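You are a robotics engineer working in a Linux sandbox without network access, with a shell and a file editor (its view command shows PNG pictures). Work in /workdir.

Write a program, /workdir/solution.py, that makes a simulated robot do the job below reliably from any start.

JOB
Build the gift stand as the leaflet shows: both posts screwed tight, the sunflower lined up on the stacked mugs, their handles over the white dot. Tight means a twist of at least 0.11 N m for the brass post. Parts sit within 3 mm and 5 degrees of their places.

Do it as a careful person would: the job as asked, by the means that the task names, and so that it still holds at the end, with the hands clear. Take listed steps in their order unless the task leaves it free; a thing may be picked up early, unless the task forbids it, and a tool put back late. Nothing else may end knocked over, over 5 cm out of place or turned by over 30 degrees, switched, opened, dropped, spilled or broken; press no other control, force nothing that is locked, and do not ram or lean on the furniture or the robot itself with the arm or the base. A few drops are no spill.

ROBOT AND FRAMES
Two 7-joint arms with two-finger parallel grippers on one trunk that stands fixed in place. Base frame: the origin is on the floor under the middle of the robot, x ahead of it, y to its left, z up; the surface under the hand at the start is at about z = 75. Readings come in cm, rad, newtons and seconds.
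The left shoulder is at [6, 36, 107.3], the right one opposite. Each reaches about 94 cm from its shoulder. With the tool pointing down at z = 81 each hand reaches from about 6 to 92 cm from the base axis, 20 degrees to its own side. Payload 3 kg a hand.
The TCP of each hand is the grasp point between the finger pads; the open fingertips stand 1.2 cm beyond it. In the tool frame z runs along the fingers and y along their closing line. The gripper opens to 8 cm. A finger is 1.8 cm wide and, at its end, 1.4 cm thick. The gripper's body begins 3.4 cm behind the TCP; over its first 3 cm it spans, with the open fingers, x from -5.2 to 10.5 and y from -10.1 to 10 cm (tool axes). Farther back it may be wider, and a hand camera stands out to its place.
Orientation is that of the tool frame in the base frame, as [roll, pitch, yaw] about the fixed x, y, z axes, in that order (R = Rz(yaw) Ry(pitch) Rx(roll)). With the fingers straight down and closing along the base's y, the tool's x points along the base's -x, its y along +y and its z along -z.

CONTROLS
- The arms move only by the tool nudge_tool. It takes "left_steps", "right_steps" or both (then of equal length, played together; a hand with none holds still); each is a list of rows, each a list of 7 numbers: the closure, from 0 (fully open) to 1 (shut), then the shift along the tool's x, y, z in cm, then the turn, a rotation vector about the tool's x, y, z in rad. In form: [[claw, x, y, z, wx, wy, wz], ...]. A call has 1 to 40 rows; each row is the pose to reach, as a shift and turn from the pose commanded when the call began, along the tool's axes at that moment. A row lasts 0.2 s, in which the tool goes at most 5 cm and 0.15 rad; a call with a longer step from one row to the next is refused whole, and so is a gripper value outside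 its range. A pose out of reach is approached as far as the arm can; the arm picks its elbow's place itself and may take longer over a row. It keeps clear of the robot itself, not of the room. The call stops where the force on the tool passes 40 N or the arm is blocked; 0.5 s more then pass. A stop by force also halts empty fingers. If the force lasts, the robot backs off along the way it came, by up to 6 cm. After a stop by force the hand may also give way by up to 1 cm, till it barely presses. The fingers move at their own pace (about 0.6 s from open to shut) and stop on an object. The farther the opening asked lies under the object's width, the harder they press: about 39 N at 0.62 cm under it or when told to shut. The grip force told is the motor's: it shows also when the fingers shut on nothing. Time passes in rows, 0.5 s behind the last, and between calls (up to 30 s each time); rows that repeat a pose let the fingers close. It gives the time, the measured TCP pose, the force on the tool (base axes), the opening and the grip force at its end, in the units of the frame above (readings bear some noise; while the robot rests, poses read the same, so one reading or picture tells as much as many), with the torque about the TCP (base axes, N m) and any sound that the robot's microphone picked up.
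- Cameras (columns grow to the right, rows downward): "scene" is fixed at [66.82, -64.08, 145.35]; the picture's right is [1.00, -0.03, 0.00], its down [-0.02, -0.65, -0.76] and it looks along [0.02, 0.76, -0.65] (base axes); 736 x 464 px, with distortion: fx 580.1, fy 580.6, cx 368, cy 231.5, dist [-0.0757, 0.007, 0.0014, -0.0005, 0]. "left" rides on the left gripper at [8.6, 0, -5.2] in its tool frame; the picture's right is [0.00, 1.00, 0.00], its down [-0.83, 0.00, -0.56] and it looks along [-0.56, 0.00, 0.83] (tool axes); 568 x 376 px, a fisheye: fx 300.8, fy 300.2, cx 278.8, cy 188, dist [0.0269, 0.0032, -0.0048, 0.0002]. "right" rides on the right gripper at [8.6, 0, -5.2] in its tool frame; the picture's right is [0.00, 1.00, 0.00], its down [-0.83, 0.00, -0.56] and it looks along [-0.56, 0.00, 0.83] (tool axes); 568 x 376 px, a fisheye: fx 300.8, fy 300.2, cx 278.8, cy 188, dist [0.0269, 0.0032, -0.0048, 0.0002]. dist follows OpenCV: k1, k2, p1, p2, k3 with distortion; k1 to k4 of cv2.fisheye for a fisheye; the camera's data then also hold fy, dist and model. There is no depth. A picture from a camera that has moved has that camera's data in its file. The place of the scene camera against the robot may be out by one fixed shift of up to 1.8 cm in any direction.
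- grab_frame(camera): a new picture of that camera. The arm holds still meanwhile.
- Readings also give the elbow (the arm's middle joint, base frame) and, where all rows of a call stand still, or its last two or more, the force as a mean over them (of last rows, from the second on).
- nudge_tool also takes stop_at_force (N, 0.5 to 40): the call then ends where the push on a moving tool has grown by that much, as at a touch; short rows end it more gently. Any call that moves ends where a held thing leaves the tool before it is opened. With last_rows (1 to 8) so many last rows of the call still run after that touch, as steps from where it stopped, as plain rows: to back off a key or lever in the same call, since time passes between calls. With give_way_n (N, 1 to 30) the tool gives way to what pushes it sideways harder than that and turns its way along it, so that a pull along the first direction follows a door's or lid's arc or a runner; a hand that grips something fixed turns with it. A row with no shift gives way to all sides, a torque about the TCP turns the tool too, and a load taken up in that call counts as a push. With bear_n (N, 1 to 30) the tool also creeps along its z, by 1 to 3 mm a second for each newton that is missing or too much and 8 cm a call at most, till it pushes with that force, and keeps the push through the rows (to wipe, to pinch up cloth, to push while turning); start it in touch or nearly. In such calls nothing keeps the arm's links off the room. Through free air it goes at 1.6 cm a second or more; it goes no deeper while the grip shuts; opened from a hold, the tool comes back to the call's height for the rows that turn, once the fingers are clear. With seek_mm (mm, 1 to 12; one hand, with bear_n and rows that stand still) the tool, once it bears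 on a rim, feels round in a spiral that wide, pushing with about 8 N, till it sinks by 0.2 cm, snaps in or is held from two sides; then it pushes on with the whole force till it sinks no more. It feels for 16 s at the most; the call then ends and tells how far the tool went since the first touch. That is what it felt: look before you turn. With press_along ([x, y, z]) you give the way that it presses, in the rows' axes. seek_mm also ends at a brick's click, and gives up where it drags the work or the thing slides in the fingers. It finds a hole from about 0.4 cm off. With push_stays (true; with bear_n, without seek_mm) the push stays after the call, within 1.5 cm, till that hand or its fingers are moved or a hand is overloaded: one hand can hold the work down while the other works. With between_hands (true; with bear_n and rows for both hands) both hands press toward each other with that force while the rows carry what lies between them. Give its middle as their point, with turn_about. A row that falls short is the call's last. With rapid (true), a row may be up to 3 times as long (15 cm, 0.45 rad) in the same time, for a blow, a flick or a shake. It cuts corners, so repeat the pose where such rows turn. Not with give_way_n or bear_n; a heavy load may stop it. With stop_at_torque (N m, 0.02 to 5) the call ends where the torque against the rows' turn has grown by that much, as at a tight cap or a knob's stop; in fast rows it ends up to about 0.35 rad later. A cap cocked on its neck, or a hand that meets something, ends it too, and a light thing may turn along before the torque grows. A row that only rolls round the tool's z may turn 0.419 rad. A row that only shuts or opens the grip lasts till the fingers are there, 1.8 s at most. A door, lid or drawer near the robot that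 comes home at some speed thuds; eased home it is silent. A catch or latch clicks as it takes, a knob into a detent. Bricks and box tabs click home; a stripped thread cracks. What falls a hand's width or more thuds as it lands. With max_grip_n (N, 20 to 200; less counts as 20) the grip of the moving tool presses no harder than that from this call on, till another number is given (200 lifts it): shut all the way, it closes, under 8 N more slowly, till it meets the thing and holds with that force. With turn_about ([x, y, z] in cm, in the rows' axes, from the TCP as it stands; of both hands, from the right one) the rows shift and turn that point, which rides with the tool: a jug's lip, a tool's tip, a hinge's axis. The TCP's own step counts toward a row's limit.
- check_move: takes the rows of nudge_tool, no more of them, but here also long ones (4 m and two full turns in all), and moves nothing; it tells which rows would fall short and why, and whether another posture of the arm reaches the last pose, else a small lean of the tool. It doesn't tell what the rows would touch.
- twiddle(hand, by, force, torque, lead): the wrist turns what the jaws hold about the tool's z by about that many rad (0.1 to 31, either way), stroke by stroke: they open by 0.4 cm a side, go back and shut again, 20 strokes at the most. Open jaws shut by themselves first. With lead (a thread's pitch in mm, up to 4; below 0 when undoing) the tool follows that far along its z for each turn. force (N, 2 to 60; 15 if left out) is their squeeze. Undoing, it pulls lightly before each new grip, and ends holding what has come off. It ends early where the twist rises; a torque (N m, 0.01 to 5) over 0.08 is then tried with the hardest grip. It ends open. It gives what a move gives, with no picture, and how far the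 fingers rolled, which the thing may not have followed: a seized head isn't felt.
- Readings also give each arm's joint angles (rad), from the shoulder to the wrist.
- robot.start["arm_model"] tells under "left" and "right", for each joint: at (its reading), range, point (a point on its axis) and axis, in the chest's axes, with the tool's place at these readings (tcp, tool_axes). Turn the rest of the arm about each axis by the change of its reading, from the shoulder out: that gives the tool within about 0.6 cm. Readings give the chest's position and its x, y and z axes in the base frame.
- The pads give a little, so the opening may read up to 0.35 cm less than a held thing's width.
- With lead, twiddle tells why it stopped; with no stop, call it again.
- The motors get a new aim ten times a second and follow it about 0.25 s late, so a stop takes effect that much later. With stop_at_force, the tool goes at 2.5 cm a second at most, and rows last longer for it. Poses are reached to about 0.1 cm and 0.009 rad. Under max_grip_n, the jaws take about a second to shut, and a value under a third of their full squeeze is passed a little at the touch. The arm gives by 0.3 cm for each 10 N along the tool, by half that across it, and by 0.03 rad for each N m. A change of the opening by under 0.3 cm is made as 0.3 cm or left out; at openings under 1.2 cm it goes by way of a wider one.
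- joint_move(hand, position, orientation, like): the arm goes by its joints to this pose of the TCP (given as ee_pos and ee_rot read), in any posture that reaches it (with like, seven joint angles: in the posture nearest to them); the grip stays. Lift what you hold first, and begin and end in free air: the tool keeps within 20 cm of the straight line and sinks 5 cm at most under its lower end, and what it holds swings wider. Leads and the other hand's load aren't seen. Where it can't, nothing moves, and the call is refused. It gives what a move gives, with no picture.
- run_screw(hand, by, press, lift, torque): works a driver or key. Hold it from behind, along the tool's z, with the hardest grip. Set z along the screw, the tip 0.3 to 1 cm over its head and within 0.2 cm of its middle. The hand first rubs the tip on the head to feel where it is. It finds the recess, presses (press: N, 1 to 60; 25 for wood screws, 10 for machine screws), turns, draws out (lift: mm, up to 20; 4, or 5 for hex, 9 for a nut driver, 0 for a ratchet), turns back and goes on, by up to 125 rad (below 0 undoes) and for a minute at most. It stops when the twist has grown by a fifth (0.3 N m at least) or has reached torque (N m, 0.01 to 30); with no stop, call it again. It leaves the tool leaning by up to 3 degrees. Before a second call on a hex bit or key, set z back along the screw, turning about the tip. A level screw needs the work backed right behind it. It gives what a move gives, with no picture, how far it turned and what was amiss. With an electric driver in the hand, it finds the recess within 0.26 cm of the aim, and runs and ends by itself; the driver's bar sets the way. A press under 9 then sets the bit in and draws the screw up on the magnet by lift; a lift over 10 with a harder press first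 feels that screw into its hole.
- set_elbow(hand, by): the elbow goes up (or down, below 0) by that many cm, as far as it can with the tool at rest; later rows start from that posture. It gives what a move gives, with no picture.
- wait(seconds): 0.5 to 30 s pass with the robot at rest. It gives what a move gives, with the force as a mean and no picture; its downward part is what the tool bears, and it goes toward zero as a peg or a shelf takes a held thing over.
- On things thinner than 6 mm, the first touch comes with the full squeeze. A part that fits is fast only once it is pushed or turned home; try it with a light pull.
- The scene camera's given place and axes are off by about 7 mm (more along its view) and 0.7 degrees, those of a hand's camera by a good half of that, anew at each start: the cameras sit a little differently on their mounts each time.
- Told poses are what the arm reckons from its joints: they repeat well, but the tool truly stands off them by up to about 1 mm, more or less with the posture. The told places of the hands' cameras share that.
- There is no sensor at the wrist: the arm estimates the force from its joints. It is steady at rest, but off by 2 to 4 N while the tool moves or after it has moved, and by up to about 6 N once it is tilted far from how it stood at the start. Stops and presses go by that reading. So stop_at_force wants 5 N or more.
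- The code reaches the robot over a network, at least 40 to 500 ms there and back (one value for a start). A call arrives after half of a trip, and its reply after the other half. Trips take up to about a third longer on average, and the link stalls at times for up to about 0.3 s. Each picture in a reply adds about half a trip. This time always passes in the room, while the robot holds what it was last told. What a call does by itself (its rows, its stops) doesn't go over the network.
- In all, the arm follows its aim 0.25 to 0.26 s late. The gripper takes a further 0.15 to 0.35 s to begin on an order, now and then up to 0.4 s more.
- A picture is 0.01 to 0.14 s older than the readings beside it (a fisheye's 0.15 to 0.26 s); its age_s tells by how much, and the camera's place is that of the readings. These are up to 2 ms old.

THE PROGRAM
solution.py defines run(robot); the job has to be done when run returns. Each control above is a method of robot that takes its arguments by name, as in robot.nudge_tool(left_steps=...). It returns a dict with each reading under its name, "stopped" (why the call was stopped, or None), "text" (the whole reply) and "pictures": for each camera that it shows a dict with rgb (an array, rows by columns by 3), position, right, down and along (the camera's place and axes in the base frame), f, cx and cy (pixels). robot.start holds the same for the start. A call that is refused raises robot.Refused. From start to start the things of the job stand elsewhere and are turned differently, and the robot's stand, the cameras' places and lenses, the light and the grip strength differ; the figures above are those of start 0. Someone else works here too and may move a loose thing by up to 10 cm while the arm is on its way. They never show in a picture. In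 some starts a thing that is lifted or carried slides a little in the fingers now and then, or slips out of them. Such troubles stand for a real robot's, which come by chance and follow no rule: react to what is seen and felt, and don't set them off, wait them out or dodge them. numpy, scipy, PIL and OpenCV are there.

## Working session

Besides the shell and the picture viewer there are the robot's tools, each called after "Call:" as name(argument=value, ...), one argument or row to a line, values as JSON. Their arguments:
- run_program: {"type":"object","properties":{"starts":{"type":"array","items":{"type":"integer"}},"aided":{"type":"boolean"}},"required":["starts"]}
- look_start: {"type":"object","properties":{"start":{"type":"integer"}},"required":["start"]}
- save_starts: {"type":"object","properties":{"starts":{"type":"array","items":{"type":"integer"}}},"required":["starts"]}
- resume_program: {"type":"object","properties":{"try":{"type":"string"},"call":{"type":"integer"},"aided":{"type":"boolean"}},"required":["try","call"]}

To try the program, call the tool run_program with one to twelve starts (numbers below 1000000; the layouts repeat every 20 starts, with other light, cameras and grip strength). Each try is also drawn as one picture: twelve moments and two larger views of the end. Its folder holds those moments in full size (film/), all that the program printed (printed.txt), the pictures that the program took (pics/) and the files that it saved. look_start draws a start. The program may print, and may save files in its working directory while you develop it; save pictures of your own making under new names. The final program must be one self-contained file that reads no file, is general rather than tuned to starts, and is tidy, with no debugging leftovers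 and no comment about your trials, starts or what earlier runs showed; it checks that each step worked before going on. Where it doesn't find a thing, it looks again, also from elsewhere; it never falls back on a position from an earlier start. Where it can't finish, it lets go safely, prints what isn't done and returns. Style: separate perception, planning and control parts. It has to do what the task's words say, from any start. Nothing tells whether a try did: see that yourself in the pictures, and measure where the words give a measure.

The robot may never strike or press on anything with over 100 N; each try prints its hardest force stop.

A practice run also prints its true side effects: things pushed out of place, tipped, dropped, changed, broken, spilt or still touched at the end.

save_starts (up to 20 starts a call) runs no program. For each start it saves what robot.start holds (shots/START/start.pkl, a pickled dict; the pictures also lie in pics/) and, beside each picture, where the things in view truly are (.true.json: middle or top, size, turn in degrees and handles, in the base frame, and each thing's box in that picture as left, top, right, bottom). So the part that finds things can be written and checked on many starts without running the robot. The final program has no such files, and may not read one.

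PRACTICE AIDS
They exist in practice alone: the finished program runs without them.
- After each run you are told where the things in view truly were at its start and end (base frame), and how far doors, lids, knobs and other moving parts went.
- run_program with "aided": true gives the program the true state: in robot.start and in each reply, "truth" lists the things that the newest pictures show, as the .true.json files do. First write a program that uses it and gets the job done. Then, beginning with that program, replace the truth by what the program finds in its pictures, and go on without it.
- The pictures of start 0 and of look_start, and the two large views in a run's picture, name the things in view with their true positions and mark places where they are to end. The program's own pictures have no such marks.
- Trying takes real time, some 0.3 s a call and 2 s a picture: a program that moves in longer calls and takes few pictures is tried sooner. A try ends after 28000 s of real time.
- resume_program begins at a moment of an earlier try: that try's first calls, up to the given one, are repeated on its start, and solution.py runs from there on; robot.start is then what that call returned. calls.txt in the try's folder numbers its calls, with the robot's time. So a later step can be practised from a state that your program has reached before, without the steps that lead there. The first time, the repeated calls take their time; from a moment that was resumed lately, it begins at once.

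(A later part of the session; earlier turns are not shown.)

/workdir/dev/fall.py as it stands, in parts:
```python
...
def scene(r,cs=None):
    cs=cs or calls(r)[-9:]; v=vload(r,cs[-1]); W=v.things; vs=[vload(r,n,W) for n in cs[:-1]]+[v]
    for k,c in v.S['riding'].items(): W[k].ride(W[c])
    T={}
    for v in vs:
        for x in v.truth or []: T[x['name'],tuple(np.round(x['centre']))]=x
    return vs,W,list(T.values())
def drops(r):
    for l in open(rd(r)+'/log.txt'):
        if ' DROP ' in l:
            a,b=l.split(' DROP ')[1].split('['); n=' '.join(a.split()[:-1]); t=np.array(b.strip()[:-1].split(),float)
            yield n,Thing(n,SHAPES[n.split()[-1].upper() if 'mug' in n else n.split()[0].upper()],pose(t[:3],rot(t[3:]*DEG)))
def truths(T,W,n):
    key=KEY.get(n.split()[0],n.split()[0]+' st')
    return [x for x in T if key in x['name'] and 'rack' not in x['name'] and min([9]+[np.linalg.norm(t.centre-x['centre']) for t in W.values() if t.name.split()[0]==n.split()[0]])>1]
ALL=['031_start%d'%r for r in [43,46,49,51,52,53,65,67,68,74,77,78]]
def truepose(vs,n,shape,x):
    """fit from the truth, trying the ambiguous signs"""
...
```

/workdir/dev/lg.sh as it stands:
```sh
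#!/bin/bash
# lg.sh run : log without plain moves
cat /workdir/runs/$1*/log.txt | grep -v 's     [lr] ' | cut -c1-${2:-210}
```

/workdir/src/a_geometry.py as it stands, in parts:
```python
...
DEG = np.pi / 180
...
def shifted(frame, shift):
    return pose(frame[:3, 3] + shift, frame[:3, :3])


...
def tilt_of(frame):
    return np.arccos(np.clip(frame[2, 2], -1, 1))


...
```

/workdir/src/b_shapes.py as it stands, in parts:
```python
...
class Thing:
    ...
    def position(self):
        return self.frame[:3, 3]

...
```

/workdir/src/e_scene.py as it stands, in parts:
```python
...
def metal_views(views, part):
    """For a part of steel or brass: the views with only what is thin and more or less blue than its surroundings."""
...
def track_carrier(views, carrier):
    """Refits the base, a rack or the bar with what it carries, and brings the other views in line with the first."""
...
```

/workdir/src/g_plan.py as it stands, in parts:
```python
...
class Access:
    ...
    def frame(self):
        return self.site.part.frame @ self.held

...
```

View /workdir/runs/034_start108/film.png

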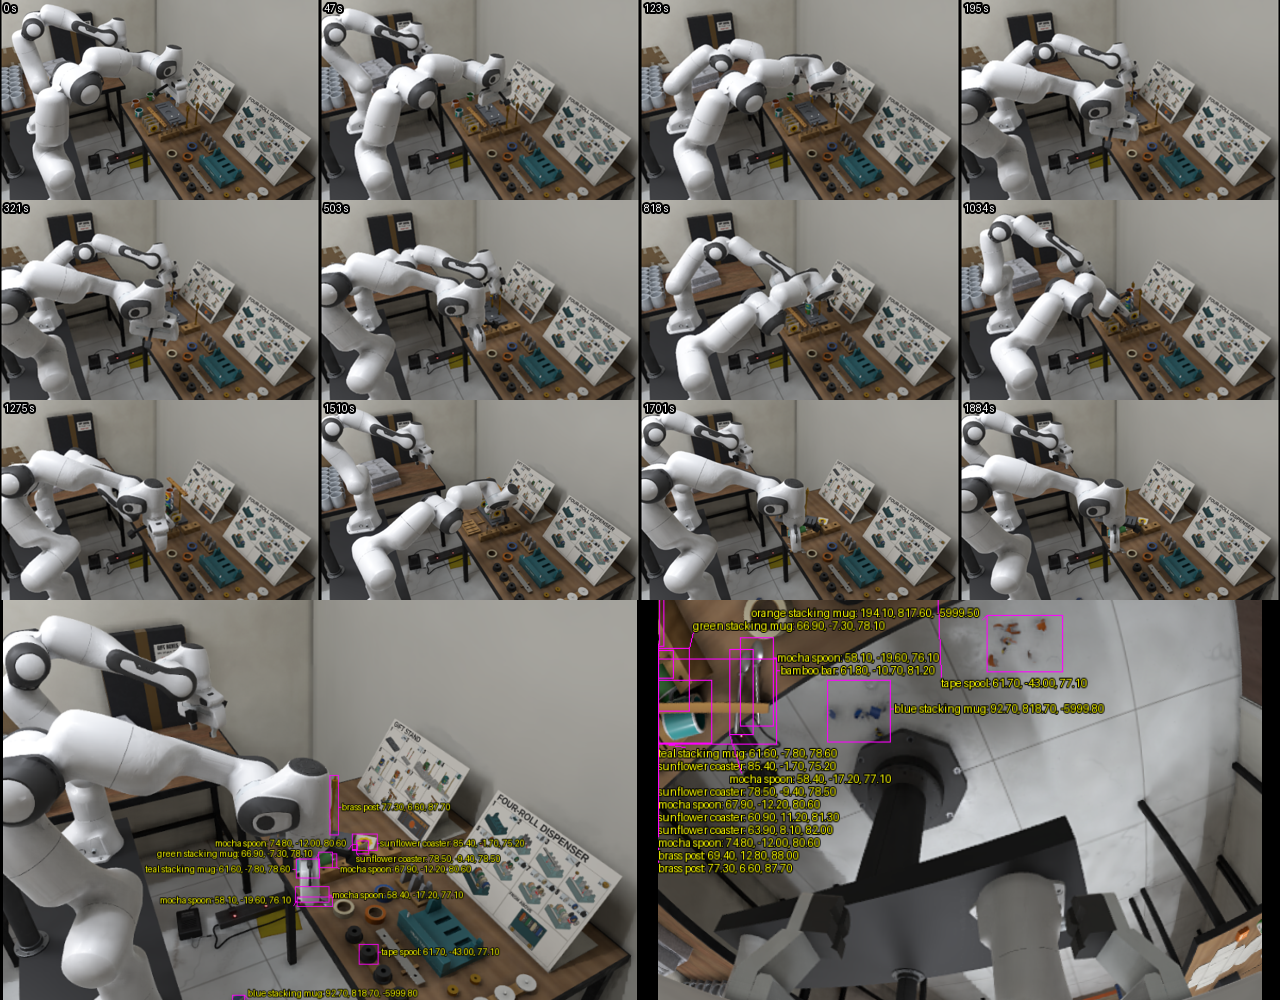

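```bash
cd /workdir; awk -F'[# ]' '$2>=719 && $2<=762' runs/034_start108/log.txt | grep -v "contest\|seated\|carrier" | cut -c1-260 | head -50
```

```text
#719 1508s     r 10 c1.00 {'stop_at_force': 15.0} [80.55, -2.33, 86.44] F [2.5, 0.1, -0.5] T [0.06, 0.21, 0.02] w 6.96 J [ 0.2  1.1  0.2  1.   0.5  0.9 -1.5] E2 
#719 1508s put coaster 3 r az89 p32D w7.0 s0.5 [80.43 -1.98 76.31  1.7  -0.01 -0.88] w 6.96
#722 1510s held coaster 3 0.56 [80.51 -1.88 80.34  2.71  0.49 -0.59] moved [-0.05  0.12  0.11  0.55  0.54  0.18] TRUE [80.5, -2.2, 83.8] yaw 99.0 tilt 94 z [80.3, 87.4]
#723 1516s     r 7 c1.00 {'stop_at_force': 6.0} [80.55, -2.31, 83.99] F [1.5, -1.7, -0.2] T [0.31, 0.09, 0.04] w 6.96 J [ 0.2  1.1  0.2  1.   0.4  0.9 -1.5] E2 
#724 1519s     r 14 c1.00 {'stop_at_force': 6.0} [80.6, -2.3, 83.12] F [1.4, -1.0, 2.0] T [0.1, 0.08, 0.02] w 6.96 J [ 0.2  1.1  0.2  1.   0.4  0.9 -1.5] E2 stopped in row 10 (right hand): force
#725 1536s     r 2 c1.00 {'bear_n': 8.0, 'press_along': [0.5205080370050919, 0.009282994545027434, 0.8538063067378823], 'seek_mm': 2} [80.68, -2.6, 82.83] F [0.5, -0.9, 10.3] T [0.08, -0.14, 0.01] w 6.96 J [ 0.2  1.1  0.2  1.   0.4  0.9 -1.5] E2 
#725 1536s lower False dz 0.46 F [0.5, -0.9, 10.3]
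#726 1539s     r 10 c1.00 {'stop_at_force': 12.0} [80.3, -2.24, 85.92] F [1.1, 0.2, -0.1] T [0.02, 0.05, -0.07] w 6.96 J [ 0.2  1.1  0.2  1.   0.4  0.9 -1.5] E2 
#726 1539s SHORT [0.68 0.02] ['left_joint angles: [0.201, -0.454, -0.307, 2.545, -0.154, 1.033, -2.745]', 'right_joint angles: [0.213, 1.1, 0.225, 0.988, 0.401, 0.942, -1.497]', "right joints allow a turn about the tool's z of: [3.665, -2.443]"]
#729 1540s held coaster 3 0.59 [80.35 -1.62 80.03  4.72 -0.11  0.59] moved [ 0.12  0.28  0.15  3.1  -0.95 -0.11] TRUE [80.4, -2.1, 83.5] yaw 85.0 tilt 95 z [79.9, 87.0]
#729 1540s MISHAP the coaster 3 has slid too far in the fingers
#732 1544s held coaster 3 0.58 [80.36 -1.62 80.03  4.86 -0.28  0.4 ] moved [ 0.01  0.01 -0.    0.13 -0.18 -0.18] TRUE [80.4, -2.1, 83.5] yaw 85.0 tilt 95 z [79.9, 87.0]
#732 1544s MISHAP the coaster 3 has slid too far in the fingers
#734 1548s     r 2 c1.00  [80.54, -2.29, 88.44] F [1.0, 1.4, 0.7] T [-0.14, 0.15, -0.08] w 6.96 J [ 0.2  1.1  0.2  1.   0.4  0.9 -1.5] E2 
#735 1551s     r 19 c1.00 {'stop_at_force': 6.0} [80.55, -2.31, 83.0] F [2.2, 1.0, 0.5] T [-0.08, 0.19, 0.01] w 6.96 J [ 0.2  1.2  0.2  1.   0.4  0.9 -1.5] E2 stopped in row 16 (right hand): force
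#736 1553s     r 1 c0.01  [80.55, -2.31, 82.99] F [1.9, 0.9, 0.1] T [-0.05, 0.16, 0.0] w 7.97 J [ 0.2  1.2  0.2  1.   0.4  0.9 -1.5] E2 
#737 1556s     r 11 c0.01 {'stop_at_force': 10.0} [80.61, -2.32, 87.98] F [1.7, 1.4, -0.5] T [-0.03, 0.12, -0.01] w 7.97 J [ 0.2  1.1  0.2  1.   0.4  0.9 -1.5] E2 
#737 1556s MISHAP the coaster 3 had to be set down
#738 1559s     r 13 c0.01 {'stop_at_force': 10.0} [80.52, -2.36, 93.92] F [2.0, -0.4, -3.1] T [0.12, 0.17, -0.1] w 7.97 J [ 0.2  1.   0.2  1.   0.4  1.  -1.4] E2 
#738 1559s SEARCH 0 cpu 385
#740 1564s     r 19 c0.01  [45.98, -40.92, 105.96] F [-0.1, 1.5, 0.6] T [0.0, -0.06, -0.1] w 7.97 J [-0.1 -0.4  0.   2.5  0.   1.  -1.1] E0  heard: crash, crash, thud, thud
#742 1569s     l 18 c0.00  [62.81, 22.21, 105.08] F [1.0, 0.7, -1.4] T [-0.15, 0.08, 0.05] w 7.97 J [ 0.2  0.1 -0.   2.  -0.   1.  -0.6] E0 
#743 1570s     l 6 c0.00  [67.49, 17.1, 104.89] F [0.1, -1.3, 0.3] T [-0.02, 0.12, 0.05] w 7.97 J [ 0.3  0.3 -0.   1.7  0.   1.1  0. ] E0 
#747 1576s     l 15 c0.00  [70.92, 21.01, 105.88] F [2.5, -2.3, 0.1] T [0.25, 0.15, 0.02] w 7.97 J [ 0.1  0.4  0.1  1.6 -0.1  1.2 -1.6] E1 
#751 1582s     l 15 c0.00  [72.97, 26.13, 106.88] F [1.2, -1.6, -2.4] T [0.18, -0.14, 0.15] w 7.97 J [-0.2  0.2  0.3  2.1 -0.1  0.3 -3.1] E2 
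#755 1586s     l 7 c0.00  [58.93, 21.34, 103.84] F [0.6, -1.2, -1.6] T [0.2, -0.13, 0.14] w 7.97 J [-0.1 -0.1  0.3  2.5 -0.5  0.2 -2.4] E1 
#759 1591s     l 9 c0.00  [45.96, 40.95, 106.05] F [1.3, -0.4, 0.2] T [0.1, 0.02, -0.13] w 7.97 J [-0.  -0.4 -0.1  2.5 -0.   1.  -2.8] E1 
#761 1595s     r 14 c0.01  [62.71, -8.2, 104.72] F [-0.8, 0.1, 0.5] T [0.04, -0.12, -0.03] w 7.97 J [ 0.1  0.3  0.3  1.8 -0.1  1.1  0. ] E2 
#762 1596s     r 1 c0.00  [62.7, -8.24, 104.76] F [0.2, 0.0, 0.8] T [0.07, -0.01, -0.05] w 7.97 J [ 0.1  0.3  0.3  1.8 -0.1  1.1  0. ] E2 
```

```bash
cd /workdir; for r in 105 111; do awk -F'[# ]' '$2>=44 && $2<=76' runs/034_start$r/log.txt | grep -v "contest" | cut -c1-220 | head -42; echo; done
```

```text
#44 74s base [ 78.64   3.51  76.98   0.02   0.07 179.93]
#44 74s post rack [ 85.17 -16.97  74.98   0.     0.     0.05]
#44 74s post 1 [ 81.79 -17.01  75.37  -0.12  -0.05   3.58]
#44 74s post 2 [ 88.66 -16.95  75.37   0.06  -0.39   0.29]
#44 74s spoon rack [ 69.86 -16.98  74.98   0.     0.    -0.16]
#44 74s spoon 1 [ 64.77 -16.92  75.38   0.76   1.55   1.93]
#44 74s spoon 2 [ 68.09 -16.87  75.38   1.11   1.28   0.19]
#44 74s spoon 3 [ 71.32 -16.91  75.38   1.01   1.83  -0.84]
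#44 74s spoon 4 [ 74.66 -16.92  75.38   0.95   1.54   2.17]
#44 74s coaster rack [63.2  -3.97 74.99  0.    0.   -0.15]
#44 74s coaster 1 [63.22 -8.88 75.4   0.24 -0.47 -0.15]
#44 74s coaster 2 [63.21 -5.57 75.4   0.65 -0.51 -0.14]
#44 74s coaster 3 [63.22 -2.28 75.4   0.53 -0.42 -0.29]
#44 74s coaster 4 [63.18  0.98 75.4   0.03  0.04 -0.2 ]
#44 74s blue mug [ 91.73  24.06  74.97   0.     0.   164.44]
#44 74s green mug [  75.52   22.39   74.96   -0.     -0.   -156.13]
#44 74s orange mug [ 62.89  20.03  74.96   0.     0.   -67.02]
#44 74s teal mug [59.13  8.24 74.96  0.    0.   14.49]
#44 74s bar [71.53  3.53 76.16  0.    0.   -0.09]
#44 74s rest [71.53  3.53 76.16  0.    0.   -0.09]
#44 74s leaflet [102.11  -0.44  74.98   0.58  25.    -2.6 ]
#44 74s mounts [-0.02 -0.45 -1.29 -0.35  0.25 -0.41] [-0.04  0.01  0.65 -0.12  0.36 -0.11] [-0.14  0.31  0.59 -0.03  0.39  0.32]
#44 74s STEP post 1 cpu 93
#44 74s approach post 1 r az93 p25U w2.1 s2.3
#45 106s     r 1 c0.44  [46.0, -41.02, 106.0] F [0.7, 0.8, 0.2] T [-0.14, 0.11, -0.1] w 4.51 J [ 0.1 -0.4 -0.2  2.5 -0.1  1.  -2.7] E3 
#47 111s     r 18 c0.44  [63.41, -30.41, 102.41] F [1.3, 0.5, 2.1] T [-0.04, 0.2, -0.06] w 4.51 J [ 0.1  0.1 -0.   2.   0.3  1.  -0.8] E0 
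#48 115s     r 17 c0.44  [79.97, -20.37, 98.91] F [-0.8, -0.3, 1.8] T [0.05, -0.05, -0.08] w 4.51 J [ 0.2  0.7 -0.1  1.2  0.5  1.2  1.2] E1 
#49 117s     r 3 c0.44  [81.85, -19.19, 98.42] F [-0.2, -1.1, 1.2] T [0.19, 0.02, 0.04] w 4.51 J [ 0.2  0.8 -0.2  1.1  0.6  1.3  1.4] E1 
#51 118s carrier post rack 0.62 [ 85.11 -17.    74.95   0.     0.    -0.28] moved [-0.06 -0.03 -0.03 -0.33] [] TRUE [81.8, -17.0, 85.7] yaw -90.0 tilt 0 z [75.4, 96.0]
#51 118s seated post 1 0.41 off [0. 0. 0. 0. 0. 0.] TRUE [81.8, -17.0, 85.7] yaw -90.0 tilt 0 z [75.4, 96.0]
#52 120s     r 1 c0.44  [81.83, -19.24, 98.45] F [0.4, -0.5, 1.1] T [0.15, 0.07, 0.07] w 4.51 J [ 0.2  0.8 -0.2  1.1  0.6  1.3  1.4] E1 
#53 124s     r 11 c0.44 {'stop_at_force': 8.0} [81.76, -17.09, 93.93] F [0.7, -1.0, 3.6] T [0.14, 0.01, 0.01] w 4.51 J [ 0.2  0.9 -0.1  1.1  0.6  1.2  1.4] E1 
#54 126s     r 1 c1.00  [81.76, -17.12, 93.93] F [0.9, -0.6, 3.0] T [0.13, 0.07, 0.0] w 2.13 J [ 0.2  0.9 -0.1  1.1  0.6  1.2  1.4] E1 
#55 130s     r 15 c1.00 {'stop_at_force': 15.0} [81.69, -17.14, 100.9] F [-0.5, -0.1, 0.1] T [0.13, 0.0, -0.05] w 2.13 J [ 0.2  0.8 -0.1  1.   0.6  1.3  1.5] E1 
#55 130s put post 1 r az-0 p25U w2.1 s2.3 [75.03 -1.49 76.98 -0.04  0.01 -0.07] w 2.13
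#57 134s     r 16 c1.00  [78.97, -10.82, 102.09] F [-0.2, -0.6, 0.1] T [0.11, -0.13, -0.12] w 2.13 J [ 0.3  0.6  0.1  1.3  0.2  0.9 -0.2] E1 
#58 138s     r 16 c1.00  [76.26, -4.64, 103.25] F [0.8, -1.7, -1.6] T [0.17, 0.02, -0.08] w 2.13 J [ 0.2  0.6  0.2  1.5 -0.3  0.8 -1.6] E3 
#59 141s     r 12 c1.00  [74.9, -1.51, 99.82] F [1.7, 1.1, 0.4] T [-0.08, 0.36, -0.19] w 2.13 J [ 0.3  0.6  0.3  1.5 -0.6  0.7 -2.3] E3 
#61 147s     l 15 c0.00  [80.09, 17.5, 102.18] F [0.6, -0.1, -2.2] T [-0.15, 0.22, 0.15] w 8.01 J [ 0.   0.9  0.1  0.9  0.5  1.4 -1.8] E1 
#61 147s watch [ 8. 29. 10.]
#65 150s carrier base 0.68 [  78.6     3.55   76.92   -0.     -0.   -179.97] moved [ 0.04 -0.04 -0.06  0.1 ] [array([ 0.18, -0.15, -0.03])] TRUE [81.9, 3.5, 76.6] yaw -90.0 tilt 0 z [75.0, 78.2]
#65 150s held post 1 0.48 [75.29 -1.43 81.22  0.19 -0.6  -0.38] moved [ 0.28  0.04  0.02  0.11 -0.67 -0.02] TRUE [75.1, -1.5, 91.6] yaw 176.0 tilt 0 z [81.3, 101.9]

#44 68s base [ 78.67  13.53  76.98   0.     0.02 179.94]
#44 68s post rack [85.16 -6.97 74.98  0.    0.    0.05]
#44 68s post 1 [81.82 -6.95 75.37  0.05 -0.23  0.68]
#44 68s post 2 [88.63 -6.92 75.38  0.15 -0.37 -0.62]
#44 68s spoon rack [69.9  -7.   74.98  0.    0.   -0.02]
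#44 68s spoon 1 [64.81 -6.85 75.39  1.43  1.48  1.49]
#44 68s spoon 2 [68.13 -6.81 75.38  1.66  1.25  1.73]
#44 68s spoon 3 [71.37 -6.84 75.38  1.46  1.68  0.76]
#44 68s spoon 4 [74.7  -6.89 75.38  1.14  1.54  2.31]
#44 68s coaster rack [63.2   6.01 74.99  0.    0.   -0.06]
#44 68s coaster 1 [63.24  1.08 75.4   0.32 -0.51  0.2 ]
#44 68s coaster 2 [63.23  4.39 75.4   0.29 -0.51  0.18]
#44 68s coaster 3 [63.2   7.68 75.4   0.24  0.01 -0.29]
#44 68s coaster 4 [63.22 10.94 75.4  -0.3  -0.21 -0.05]
#44 68s teal mug [ 64.48  21.13  74.98   0.     0.   114.54]
#44 68s green mug [ 77.15  35.05  74.97   0.     0.   -50.48]
#44 68s orange mug [ 64.05  33.59  74.98   0.     0.   -58.05]
#44 68s blue mug [  94.41   34.77   74.98   -0.     -0.   -178.07]
#44 68s bar [71.55 13.21 76.19  0.    0.   -2.55]
#44 68s rest [71.55 13.21 76.19  0.    0.   -2.55]
#44 68s leaflet [98.87  6.15 74.98  1.39 24.97 -6.28]
#44 68s mounts [ 0.01  0.59  0.41 -0.23 -0.17  0.08] [ 0.3   0.46 -0.52 -0.17 -0.03  0.04] [-0.56  0.02 -0.45 -0.31  0.18 -0.24]
#44 68s STEP post 1 cpu 93
#44 68s approach post 1 l az-29 p30U w2.1 s2.2
#45 99s     l 1 c0.44  [45.98, 40.96, 106.01] F [-0.8, -0.3, 0.2] T [0.36, -0.24, 0.13] w 4.49 J [-0.3 -0.4  0.2  2.5  0.1  1.  -2.8] E2 
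#47 105s     l 21 c0.44  [79.45, -5.72, 98.14] F [-0.9, 1.9, -0.4] T [-0.02, -0.28, 0.11] w 4.49 J [ 0.3  0.8  0.3  1.2 -0.4  0.6 -3. ] E4 
#49 106s carrier post rack 0.66 [85.15 -6.98 74.95  0.    0.    0.19] moved [-0.01 -0.02 -0.03  0.14] [] TRUE [81.8, -7.0, 85.7] yaw -90.0 tilt 0 z [75.4, 96.0]
#49 106s seated post 1 0.56 off [ 0.  0.  0.  0.  0. -0.] TRUE [81.8, -7.0, 85.7] yaw -90.0 tilt 0 z [75.4, 96.0]
#50 108s     l 1 c0.44  [79.45, -5.69, 98.15] F [-0.9, 1.9, -0.4] T [-0.02, -0.29, 0.11] w 4.49 J [ 0.3  0.8  0.3  1.2 -0.4  0.6 -3. ] E4 
#51 111s     l 11 c0.44 {'stop_at_force': 8.0} [81.65, -6.96, 93.8] F [-1.4, 1.3, 0.5] T [0.03, -0.21, 0.22] w 4.49 J [ 0.4  1.   0.3  1.  -0.4  0.6 -3. ] E3 
#52 112s     l 1 c1.00  [81.61, -6.9, 93.84] F [-1.6, 1.0, 0.0] T [0.16, -0.51, 0.18] w 2.14 J [ 0.3  1.   0.3  1.  -0.4  0.6 -3. ] E3 
#53 116s     l 15 c1.00 {'stop_at_force': 15.0} [81.64, -6.96, 100.86] F [-1.1, 1.1, -1.3] T [-0.12, -0.43, 0.03] w 2.14 J [ 0.3  0.9  0.3  1.  -0.3  0.7 -3. ] E3 
#53 116s put post 1 l az-75 p30U w2.1 s2.2 [ 75.08  18.53  76.98  -0.01  -0.01 -75.06] w 2.14
#55 123s     l 21 c1.00  [75.34, 4.07, 106.38] F [-0.9, 1.0, -0.6] T [0.16, -0.34, 0.01] w 2.14 J [ 0.3  0.5  0.2  1.6  0.1  0.6 -1.5] E2 
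#56 126s     l 16 c1.00  [75.2, 11.61, 102.9] F [-1.5, 2.1, -1.8] T [-0.05, -0.25, 0.09] w 2.14 J [ 0.3  0.5 -0.1  1.7  0.5  0.7  0. ] E1 
#57 130s     l 16 c1.00  [75.04, 18.68, 99.64] F [-1.0, 2.3, -0.8] T [-0.12, -0.33, 0.09] w 2.14 J [ 0.4  0.5 -0.2  1.7  0.8  0.9  1.5] E3 
#59 136s     r 20 c0.00  [68.95, 8.01, 99.21] F [-1.3, 0.1, -0.6] T [-0.2, -0.1, 0.13] w 7.99 J [ 0.5  0.6  0.1  1.7  0.5  0.4 -0.9] E1 
#59 136s watch [-11. -19.   7.]
#63 140s carrier base 0.67 [  78.66   13.53   76.96   -0.     -0.   -179.98] moved [ 0.01  0.   -0.02  0.07] [array([-0.02, -0.04, -0.09])] TRUE [81.9, 13.5, 76.6] yaw -90.0 tilt 0 z [75.0, 78.2]
#63 140s held post 1 0.57 [ 75.2   18.7   81.11   0.66   0.   -75.39] moved [-0.18  0.13 -0.03  0.41  0.5  -0.03] TRUE [75.1, 18.5, 91.5] yaw -136.0 tilt 0 z [81.2, 101.8]
#64 143s     l 7 c1.00 {'stop_at_force': 6.0} [75.0, 18.62, 97.09] F [-1.7, 2.2, -0.9] T [-0.2, -0.45, 0.21] w 2.14 J [ 0.4  0.5 -0.2  1.7  0.8  0.9  1.5] E3 
#65 147s     l 17 c1.00 {'stop_at_force': 6.0} [75.07, 18.65, 95.42] F [-0.6, 3.0, -2.0] T [-0.28, -0.13, -0.07] w 2.14 J [ 0.4  0.6 -0.3  1.7  0.8  0.9  1.5] E3 
```

```bash
cd /workdir; dev/lg.sh 034_start113 200 | awk -F'[# ]' '$2>=635' | grep -v "contest\|carrier" | head -42; echo; dev/lg.sh 034_start114 200 | awk -F'[# ]' '$2>=790 && $2<=812' | grep -v "contest\|carrier"| head -20;  echo; awk -F'[# ]' '$2>=556 && $2<=574' runs/034_start100/log.txt | grep -v "contest\|carrier" | cut -c1-200
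```

```text
#640 1285s seated bar 0.63 off [0. 0. 0. 0. 0. 0.] TRUE [85.8, 8.6, 96.6] yaw -90.0 tilt 0 z [96.0, 97.2]
#640 1285s STEP spoon 1 cpu 248
#640 1285s approach spoon 1 l az4 p34D w0.4 s2.2
#647 1301s seated spoon 1 0.78 off [0. 0. 0. 0. 0. 0.] TRUE [64.9, -12.0, 80.6] yaw -90.0 tilt 2 z [75.4, 85.8]
#651 1311s put spoon 1 l az-0 p35D w0.4 s1.8 [85.8  -2.19 89.97  0.    0.   -0.18] w 0.3
#655 1319s watch [ -8. -29.   8.]
#659 1322s held spoon 1 0.78 [85.58 -2.24 98.85 -0.15  1.51 -0.23] moved [-0.26 -0.07 -1.34 -0.23  1.6   0.04] TRUE [85.7, -2.1, 104.0] yaw -90.0 tilt 1 z [98.8, 109.2]
#665 1334s watch [ -8. -29.   8.]
#669 1337s held spoon 1 0.79 [ 85.73  -2.22 100.25   0.14  -0.09  -0.15] moved [-0.01  0.02 -0.    0.02 -0.05  0.05] TRUE [85.7, -2.1, 105.4] yaw -90.0 tilt 1 z [100.2, 110.6]
#671 1348s lower True dz 0.13 F [0.3, 0.3, 2.7]
#677 1355s seated spoon 1 0.70 off [-0.01 -0.09 -0.    0.04 -0.13  0.  ] TRUE [85.7, -2.3, 95.2] yaw -90.0 tilt 0 z [90.0, 100.4]
#677 1355s STEP spoon 1 cpu 260
#677 1355s approach spoon 4 l az5 p33D w0.4 s2.2
#684 1367s seated spoon 4 0.67 off [ 0.  0.  0.  0. -0. -0.] TRUE [74.8, -12.0, 80.6] yaw -90.0 tilt 2 z [75.4, 85.8]
#688 1376s put spoon 4 l az-0 p35D w0.4 s1.3 [85.68  0.43 90.07 -0.09 -0.08 -0.32] w 0.32
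#692 1384s watch [ -8. -29.   8.]
#696 1387s held spoon 4 0.80 [ 85.62   0.43 100.3   -0.07  -0.14  -0.34] moved [-0.06 -0.03  0.03 -0.05  0.03 -0.01] TRUE [85.6, 0.5, 105.5] yaw -90.0 tilt 0 z [100.3, 110.7]
#698 1399s lower True dz 0.16 F [1.1, 1.9, 1.4]
#704 1406s seated spoon 4 0.64 off [-0. -0.  0.  0.  0. -0.] TRUE [85.7, 0.5, 95.2] yaw -90.0 tilt 0 z [90.0, 100.4]
#704 1406s STEP spoon 1 cpu 268
#704 1406s approach spoon 2 l az4 p24D w0.4 s2.5
#711 1420s seated spoon 2 0.62 off [ 0.  0.  0.  0. -0.  0.] TRUE [68.2, -12.0, 80.6] yaw -90.0 tilt 2 z [75.4, 85.8]
#715 1429s put spoon 2 l az-1 p25D w0.4 s2.5 [85.78 16.43 90.03 -0.15 -0.09 -0.26] w 0.32
#719 1439s watch [-15. -26.   8.]
#723 1442s held spoon 2 0.78 [ 85.78  16.47 100.3    0.05   0.03  -0.25] moved [-0.03  0.    0.07  0.13  0.01 -0.01] TRUE [85.8, 16.5, 105.4] yaw -90.0 tilt 0 z [100.2, 110.6]
#725 1455s lower True dz 0.18 F [-2.2, -0.4, 2.3]
#731 1461s seated spoon 2 0.68 off [ 0.05 -0.04  0.03  0.4  -0.04 57.3 ] TRUE [85.9, 16.6, 95.2] yaw -90.0 tilt 0 z [90.0, 100.4]
#731 1461s STEP spoon 1 cpu 280
#731 1461s MISHAP no grasp brings the spoon 2 to its place
#731 1461s STEP spoon 1 cpu 280
#731 1461s MISHAP no grasp brings the spoon 2 to its place
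#731 1461s STEP spoon 1 cpu 280
#731 1461s MISHAP no grasp brings the spoon 2 to its place
#731 1461s STEP spoon 1 cpu 280
#731 1461s MISHAP no grasp brings the spoon 2 to its place
#731 1461s STEP spoon 1 cpu 280
#731 1461s MISHAP no grasp brings the spoon 2 to its place
#731 1461s STEP spoon 1 cpu 280
#731 1461s MISHAP no grasp brings the spoon 2 to its place
#731 1461s STEP spoon 1 cpu 280
#731 1461s MISHAP no grasp brings the spoon 2 to its place
#731 1461s STEP spoon 1 cpu 280

#790 1648s check: right hand would fall short: row 18, 19 (row 18: the arm would meet the other arm; short by 0.6 cm and 0.0 rad; no clear posture reaches the last pose from here; it does with the too
#791 1648s check: right hand would fall short: row 20, 21 (row 20: the arm would meet the other arm; short by 0.7 cm and 0.0 rad; no clear posture reaches the last pose from here; it does with the too
#792 1648s check: right hand would fall short: row 20, 21 (row 20: the arm would meet the other arm; short by 0.8 cm and 0.0 rad; no clear posture reaches the last pose from here; it does with the too
#793 1648s check: right hand would fall short: row 21, 22 (row 21: the arm would meet the other arm; short by 1.5 cm and 0.0 rad; no clear posture reaches the last pose from here; it does with the too
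#794 1648s check: right hand would fall short: row 21, 22 (row 21: the arm would meet the other arm; short by 0.6 cm and 0.0 rad; no clear posture reaches the last pose from here; it does with the too
#795 1648s check: right hand would fall short: row 22, 23 (row 22: the arm would meet the other arm; short by 0.9 cm and 0.0 rad; no clear posture reaches the last pose from here; it does with the too
#796 1648s check: right hand would fall short: row 18, 19, 20, 21, 22, 23 (row 18: the arm would meet the other arm; short by 0.4 cm and 0.0 rad; no clear posture reaches the last pose from here; it d
#797 1648s check: right hand would fall short: row 23, 24 (row 23: the arm would meet the other arm; short by 0.7 cm and 0.0 rad; no clear posture reaches the last pose from here; it does with the too
#800 1654s UNTWIST [-0.166, -0.429, 0.04, 2.548, 0.024, 1.021, -0.599] [-0.101, -0.431, -0.024, 2.545, -0.009, 1.023, -0.574]
#801 1654s check: right hand would fall short: row 18, 19 (row 18: the arm would meet the other arm; short by 0.5 cm and 0.0 rad; no clear posture reaches the last pose from here; it does with the too
#802 1654s check: right hand would fall short: row 20, 21 (row 20: the arm would meet the other arm; short by 0.6 cm and 0.0 rad; no clear posture reaches the last pose from here; it does with the too
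#803 1654s check: right hand would fall short: row 20, 21 (row 20: the arm would meet the other arm; short by 0.6 cm and 0.0 rad; no clear posture reaches the last pose from here; it does with the too
#804 1654s check: right hand would fall short: row 21, 22 (row 21: the arm would meet the other arm; short by 1.2 cm and 0.0 rad; no clear posture reaches the last pose from here; it does with the too
#805 1654s check: right hand would fall short: row 21, 22 (row 21: the arm would meet the other arm; short by 0.6 cm and 0.0 rad; no clear posture reaches the last pose from here; it does with the too
#806 1654s check: right hand would fall short: row 22, 23 (row 22: the arm would meet the other arm; short by 0.8 cm and 0.0 rad; no clear posture reaches the last pose from here; it does with the too
#807 1654s check: right hand would fall short: row 18, 19, 20, 21, 22, 23 (row 18: the arm would meet the other arm; short by 0.4 cm and 0.0 rad; no clear posture reaches the last pose from here; it d
#808 1654s check: right hand would fall short: row 23, 24 (row 23: the arm would meet the other arm; short by 0.6 cm and 0.0 rad; no clear posture reaches the last pose from here; it does with the too
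#808 1654s MISHAP the right arm has no clear way
#810 1662s watch [ -8. -29.   8.]

#556 1176s     l 11 c0.03 {'stop_at_force': 10.0} [80.5, 15.39, 86.96] F [0.8, 0.6, 0.4] T [-0.12, 0.04, 0.07] w 7.76 J [-0.1  1.   0.5  1.2 -0.2  1.  -1.2] E6 
#560 1179s seated coaster 3 0.70 off [ 0.07  0.15  0.07 -2.59  0.05 -0.02] TRUE [80.5, 14.3, 79.3] yaw -90.0 tilt 87 z [75.8, 82.8]
#560 1179s STEP coaster 1 cpu 222
#560 1179s approach coaster 4 r az89 p10D w7.0 s2.5
#562 1187s     l 17 c0.03  [46.12, 41.07, 106.01] F [0.7, 0.7, 2.6] T [-0.21, -0.05, 0.09] w 7.76 J [-0.6 -0.5  0.5  2.5  0.2  1.1 -1.5] E7 
#564 1190s     r 13 c0.00  [63.17, -0.04, 86.42] F [-1.7, -1.4, 0.4] T [0.11, -0.2, 0.04] w 7.96 J [ 0.2  0.6  0.3  1.8 -0.1  0.7 -1. ] E5 
#566 1192s seated coaster 4 0.83 off [-0.   -0.01  0.02  0.17  0.06 -0.14] TRUE [63.2, 0.9, 78.9] yaw 90.0 tilt 90 z [75.4, 82.4]
#567 1194s     r 1 c0.00  [63.19, 0.23, 86.51] F [-0.5, -0.8, 0.0] T [0.25, 0.0, -0.01] w 7.96 J [ 0.2  0.6  0.3  1.8 -0.1  0.7 -1. ] E5 
#568 1197s     r 11 c0.00 {'stop_at_force': 8.0} [63.22, 1.12, 81.51] F [0.4, -0.8, 1.2] T [0.14, 0.2, 0.11] w 7.96 J [ 0.3  0.7  0.3  1.7 -0.1  0.6 -1. ] E6 
#569 1198s     r 1 c1.00  [63.21, 1.14, 81.53] F [0.2, -0.5, 1.2] T [0.11, 0.14, 0.09] w 6.94 J [ 0.3  0.7  0.3  1.7 -0.1  0.6 -1. ] E6 
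#570 1201s     r 10 c1.00 {'stop_at_force': 15.0} [63.21, 1.09, 86.06] F [0.0, -0.5, -0.2] T [0.08, 0.04, -0.02] w 6.94 J [ 0.2  0.7  0.3  1.8 -0.1  0.7 -1. ] E5 
#570 1201s put coaster 4 r az90 p12D w7.0 s2.4 [80.57 -7.09 75.77  1.7   0.    0.28] w 6.94
#572 1204s     r 14 c1.00  [68.79, -4.42, 89.98] F [-0.5, -0.6, 1.4] T [0.18, 0.08, 0.11] w 1.95 J [ 0.1  0.7  0.4  1.7 -0.1  0.8 -1.1] E5 stopped in row 7 (right hand): the held thing left the tool; 
#572 1204s MISHAP the coaster 4 slipped out of the fingers
#573 1207s     r 13 c1.00 {'stop_at_force': 10.0} [68.77, -4.49, 96.0] F [-2.4, 1.4, 0.5] T [-0.22, -0.29, 0.1] w 0.0 J [ 0.1  0.6  0.4  1.6 -0.   0.9 -1.1] E4 
#573 1207s SEARCH 0 cpu 224
```

```bash
cd /workdir; cat > /tmp/t2.py <<'E'
from fall import *
out=[]
for r in ALL:
    vs,W,T=scene(r); track_carrier(vs,W['base']); s=W['base'].position[1]-3.5; seen=set()
    for n,p in drops(r):
        k=n.split()[0]
        if k not in('post','spoon','coaster'): continue
        X_=[x for x in truths(T,W,n) if tuple(x['centre']) not in seen]
        if not X_: print(r,n,'none'); continue
        x=min(X_,key=lambda x:np.linalg.norm(p.centre-x['centre'])); seen.add(tuple(x['centre']))
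        q=truepose(vs+metal_views(vs,p),n,p.shape,x)
        out.append((int(r[-2:])%20,k,shifted(q.frame,np.array(x['centre'])-q.centre)))
        print(r[-2:],k,'from',(p.centre-s*Y).round(),'to',(x['centre']-s*Y).round(1),'tilt %.0f'%(tilt_of(q.frame)/DEG),'az %.0f'%(np.arctan2(q.frame[1,2],q.frame[0,2])/DEG),flush=True)
pickle.dump(out,open('/workdir/dev/landed.pkl','wb'))
E
./py /tmp/t2.py | sort -k2,2 -s; grep -h "slipped out" runs/0[12]*/printed.txt runs/03*/printed.txt | sed 's/#[0-9]* //' | sort | uniq -c
```

```text
43 coaster from [67.  2. 86.] to [20.4  5.9  4.8] tilt 91 az -177
46 coaster from [67.  2. 86.] to [63.1  1.4 78.9] tilt 8 az 91
49 coaster from [74.  5. 87.] to [81.   7.5 77.2] tilt 89 az -90
51 coaster from [69.  3. 86.] to [66.4  5.5 77. ] tilt 56 az 91
52 coaster from [74.  5. 85.] to [80.7  7.5 77.2] tilt 90 az -90
53 coaster from [63. -2. 84.] to [63.2 -2.  78.9] tilt 7 az 90
65 coaster from [72. -1. 89.] to [80.3  2.4 77.2] tilt 89 az -173
67 coaster from [70.  1. 85.] to [66.6  5.  76.1] tilt 74 az -93
68 coaster from [77.  6. 86.] to [75.2  2.3 76.8] tilt 62 az -0
74 coaster from [74.  3. 85.] to [80.4  6.8 77.2] tilt 90 az 1
77 coaster from [74.  5. 88.] to [82.4  2.3 77.2] tilt 90 az 94
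78 coaster from [78.  6. 85.] to [69.   6.3 76.6] tilt 67 az 4
43 post from [ 78. -12. 100.] to [ 78.  -12.2  85.3] tilt 0 az -172
46 post from [ 78. -11.  95.] to [71.9 -6.  77.9] tilt 90 az 123
51 post from [ 78. -11.  95.] to [ 87.7 -14.9  79.5] tilt 90 az -90
52 post from [ 78. -13.  95.] to [ 78.3 -12.7  85.3] tilt 0 az -124
53 post from [ 78. -11.  95.] to [68.7 -3.9 76. ] tilt 88 az 90
65 post from [ 78. -12.  95.] to [ 80.2 -15.2  89.3] tilt 0 az -175
67 post from [ 78. -11.  95.] to [ 79.4 -13.3  85.3] tilt 0 az 173
68 post from [ 80. -12.  95.] to [ 83.  -13.4  85.3] tilt 0 az 142
74 post from [ 89. -17.  92.] to [ 88.6 -16.9  85.7] tilt 0 az -143
77 post from [ 82. -17.  93.] to [ 81.8 -16.9  85.7] tilt 0 az -137
78 post from [ 78. -14.  95.] to [67.9 -7.4 77.1] tilt 87 az -39
43 spoon from [ 68. -17.  96.] to [ 68.2 -17.1  80.6] tilt 5 az -68
43 spoon from [ 78. -13.  96.] to [83.6 -8.6 77.4] tilt 83 az 71
46 spoon from [ 72. -12.  96.] to [ 77.6 -11.1  75.6] tilt 87 az -18
46 spoon from [ 78. -13.  96.] to [ 76.8 -17.2  75.5] tilt 87 az -82
49 spoon from [ 76. -12.  95.] to [ 64.6 -17.   80.6] tilt 4 az -132
49 spoon from [ 65. -17.  97.] to [ 79.1 -12.3  75.7] tilt 86 az 19
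51 spoon from [ 76. -11.  96.] to [ 85.1 -10.8  78.2] tilt 103 az -90
51 spoon from [78. -8. 96.] to [ 79.8 -13.   75.6] tilt 87 az -2
52 spoon from [78. -5. 96.] to [ 79.7 -11.   75.6] tilt 87 az -3
52 spoon from [ 65. -17.  89.] to [ 64.6 -17.   80.6] tilt 3 az 138
53 spoon from [ 78. -15.  96.] to [ 81.8 -10.2  75.6] tilt 86 az -1
53 spoon from [ 78. -13.  96.] to [ 85.2 -13.6  75.6] tilt 88 az 4
65 spoon from [ 78. -15.  95.] to [ 71.2 -16.9  80.6] tilt 4 az -138
65 spoon from [ 72. -17.  88.] to [ 78.8 -18.8  75.6] tilt 89 az -70
67 spoon from [ 76. -15.  96.] to [ 71.1 -17.2  80.6] tilt 5 az -153
68 spoon from [77. -8. 94.] to [ 80.6 -12.5  75.6] tilt 91 az 15
68 spoon from [ 74. -12.  95.] to [ 70.6 -12.9  75.6] tilt 86 az 165
74 spoon from [78. -9. 94.] to [ 81.1 -10.9  75.6] tilt 85 az -1
74 spoon from [78. -5. 96.] to [ 81.2 -12.8  75.6] tilt 87 az -11
77 spoon from [ 78. -14.  96.] to [ 82.  -11.2  75.6] tilt 86 az 6
77 spoon from [78. -6. 96.] to [74.8 -5.3 76.9] tilt 69 az 20
78 spoon from [77. -9. 96.] to [ 80.5 -12.5  75.6] tilt 87 az 25
      1 MISHAP the blue mug slipped out of the fingers
      1 MISHAP the coaster 2 slipped out of the fingers
      1 MISHAP the coaster 3 slipped out of the fingers
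      1 MISHAP the coaster 4 slipped out of the fingers
      3 MISHAP the post 1 slipped out of the fingers
      1 MISHAP the post 2 slipped out of the fingers
      1 MISHAP the spoon 1 slipped out of the fingers
      1 MISHAP the spoon 2 slipped out of the fingers
```

```bash
cd /workdir; for f in $(grep -l "slipped out" runs/0*/log.txt); do echo "== $f"; grep -B4 "slipped out" $f | grep -v "contest\|carrier" | sed 's/ T \[.*\] w/ w/; s/ J \[.*\] E[0-9]*//' | cut -c1-170; done
```

```text
== runs/026_start1/log.txt
#49 107s     l 1 c1.00  [81.57, -11.99, 93.8] F [-0.3, -0.4, 0.4] w 2.13 
#50 110s     l 11 c1.00 {'stop_at_force': 15.0} [81.6, -12.01, 98.83] F [-1.3, -0.6, -1.8] w 2.13 
#50 110s put post 1 l az45 p40U w2.1 s2.1 [85.5  13.45 76.96 -0.05  0.05 44.98] w 2.13
#52 113s     l 16 c1.00  [84.98, 10.77, 101.72] F [-2.2, 0.3, 1.6] w 0.0 stopped in row 12 (left hand): the held thing left the tool; the commanded pose is now the measur
#52 113s MISHAP the post 1 slipped out of the fingers
== runs/028_start27/log.txt
#637 1407s     l 11 c0.00 {'stop_at_force': 8.0} [80.63, 22.47, 81.77] F [-0.3, -1.4, -1.1] w 7.78 
#638 1409s     l 1 c1.00  [80.62, 22.46, 81.76] F [-0.7, -1.2, -0.6] w 6.94 
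#639 1411s     l 10 c1.00 {'stop_at_force': 15.0} [80.58, 22.48, 84.72] F [-0.2, 0.6, -0.6] w 5.86 stopped in row 7 (left hand): the held thing left the tool; the command
#639 1411s MISHAP the coaster 2 did not come free
#640 1412s MISHAP the coaster 2 slipped out of the fingers
== runs/028_start35/log.txt
#47 117s     r 1 c0.44  [80.76, -20.63, 97.35] F [-4.0, 0.4, 0.8] w 4.5 
#48 120s     r 11 c0.44 {'stop_at_force': 8.0} [81.66, -17.2, 93.79] F [0.3, 0.5, 0.5] w 4.5 
#49 121s     r 1 c1.00  [81.68, -17.23, 93.84] F [0.4, 0.2, 0.3] w 2.13 
#50 124s     r 15 c1.00 {'stop_at_force': 15.0} [81.68, -17.17, 97.92] F [-0.2, 0.1, -0.7] w 0.0 stopped in row 9 (right hand): the held thing left the tool; the commande
#50 124s MISHAP the post 1 slipped out of the fingers
--
#853 2043s     r 11 c0.00 {'stop_at_force': 8.0} [63.2, -2.38, 81.49] F [-0.8, 0.0, 0.4] w 8.0 
#854 2045s     r 1 c1.00  [63.19, -2.38, 81.44] F [-0.5, 0.1, 0.3] w 6.95 
#855 2047s     r 10 c1.00 {'stop_at_force': 15.0} [63.13, -2.39, 85.55] F [-2.3, -0.6, -0.2] w 5.95 stopped in row 10 (right hand): the held thing left the tool; the comm
#855 2047s MISHAP the coaster 3 did not come free
#856 2049s MISHAP the coaster 3 slipped out of the fingers
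== runs/031_start49/log.txt
#203 422s     r 1 c0.44  [86.2, -15.74, 98.14] F [0.6, -1.8, 0.4] w 4.54 
#204 424s     r 10 c0.44 {'stop_at_force': 8.0} [88.48, -16.95, 93.91] F [0.9, -1.9, 1.2] w 4.54 
#205 426s     r 1 c1.00  [88.46, -16.93, 93.84] F [0.7, -2.1, 1.1] w 2.12 
#206 428s     r 13 c1.00  [88.47, -16.89, 97.89] F [0.3, -2.0, -0.8] w 0.0 stopped in row 8 (right hand): the held thing left the tool; the commanded pose is now the meas
#206 428s MISHAP the post 2 slipped out of the fingers
#206 428s drop failed Mishap('the post 2 slipped out of the fingers')
== runs/031_start67/log.txt
#161 323s     l 1 c0.78  [63.7, -7.15, 89.73] F [0.5, 1.7, 0.0] w 1.84 
#162 326s     l 11 c0.78 {'stop_at_force': 8.0} [64.85, -7.0, 84.85] F [-0.5, 0.7, 1.0] w 1.84 
#163 327s     l 1 c1.00  [64.86, -7.0, 84.86] F [0.1, 2.2, 0.8] w 0.34 
#164 329s     l 14 c1.00  [64.89, -7.03, 88.16] F [0.7, 1.7, -1.3] w 0.0 stopped in row 7 (left hand): the held thing left the tool; the commanded pose is now the measure
#164 329s MISHAP the spoon 1 slipped out of the fingers
#164 329s drop failed Mishap('the spoon 1 slipped out of the fingers')
== runs/033_start86/log.txt
#413 866s     l 1 c1.00  [79.45, 22.79, 79.02] F [-0.3, -1.4, 2.8] w 5.37 
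#414 868s     l 7 c1.00 {'stop_at_force': 15.0} [79.47, 22.79, 82.06] F [0.0, -1.5, -0.7] w 5.37 
#414 868s put blue mug l az-40 p42U w5.5 s2.0 [ 80.67   3.52  85.44   0.     0.   -89.95] w 5.37
#416 872s     l 17 c1.00  [78.04, 18.23, 86.14] F [-0.2, 0.1, 0.3] w 0.55 stopped in row 13 (left hand): the held thing left the tool; the commanded pose is now the measu
#416 872s MISHAP the blue mug slipped out of the fingers
== runs/033_start87/log.txt
#53 128s     l 1 c1.00  [81.66, -6.95, 93.88] F [-1.6, -1.3, 2.9] w 2.15 
#54 131s     l 15 c1.00 {'stop_at_force': 15.0} [81.67, -6.92, 100.89] F [-0.6, -2.3, 0.6] w 2.15 
#54 131s put post 1 l az15 p30U w2.1 s2.2 [85.51 18.52 76.91  0.    0.03 14.98] w 2.15
#56 135s     l 16 c1.00  [85.41, 18.44, 103.78] F [-0.9, -0.9, 3.7] w 0.0 stopped in row 13 (left hand): the held thing left the tool; the commanded pose is now the measu
#56 135s MISHAP the post 1 slipped out of the fingers
== runs/034_start100/log.txt
#569 1198s     r 1 c1.00  [63.21, 1.14, 81.53] F [0.2, -0.5, 1.2] w 6.94 
#570 1201s     r 10 c1.00 {'stop_at_force': 15.0} [63.21, 1.09, 86.06] F [0.0, -0.5, -0.2] w 6.94 
#570 1201s put coaster 4 r az90 p12D w7.0 s2.4 [80.57 -7.09 75.77  1.7   0.    0.28] w 6.94
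#572 1204s     r 14 c1.00  [68.79, -4.42, 89.98] F [-0.5, -0.6, 1.4] w 1.95 stopped in row 7 (right hand): the held thing left the tool; the commanded pose is now the mea
#572 1204s MISHAP the coaster 4 slipped out of the fingers
== runs/034_start108/log.txt
#664 1390s     l 1 c0.78  [66.09, -12.07, 89.51] F [0.1, -0.1, -1.2] w 1.83 
#665 1393s     l 11 c0.78 {'stop_at_force': 8.0} [68.06, -12.02, 84.97] F [2.3, -1.5, -0.3] w 1.83 
#666 1394s     l 1 c1.00  [68.06, -12.02, 84.96] F [2.3, -1.7, -0.2] w 0.34 
#667 1396s     l 16 c1.00 {'stop_at_force': 15.0} [68.08, -12.04, 88.3] F [1.1, -0.1, -1.2] w 0.0 stopped in row 8 (left hand): the held thing left the tool; the commande
#667 1396s MISHAP the spoon 2 slipped out of the fingers
```

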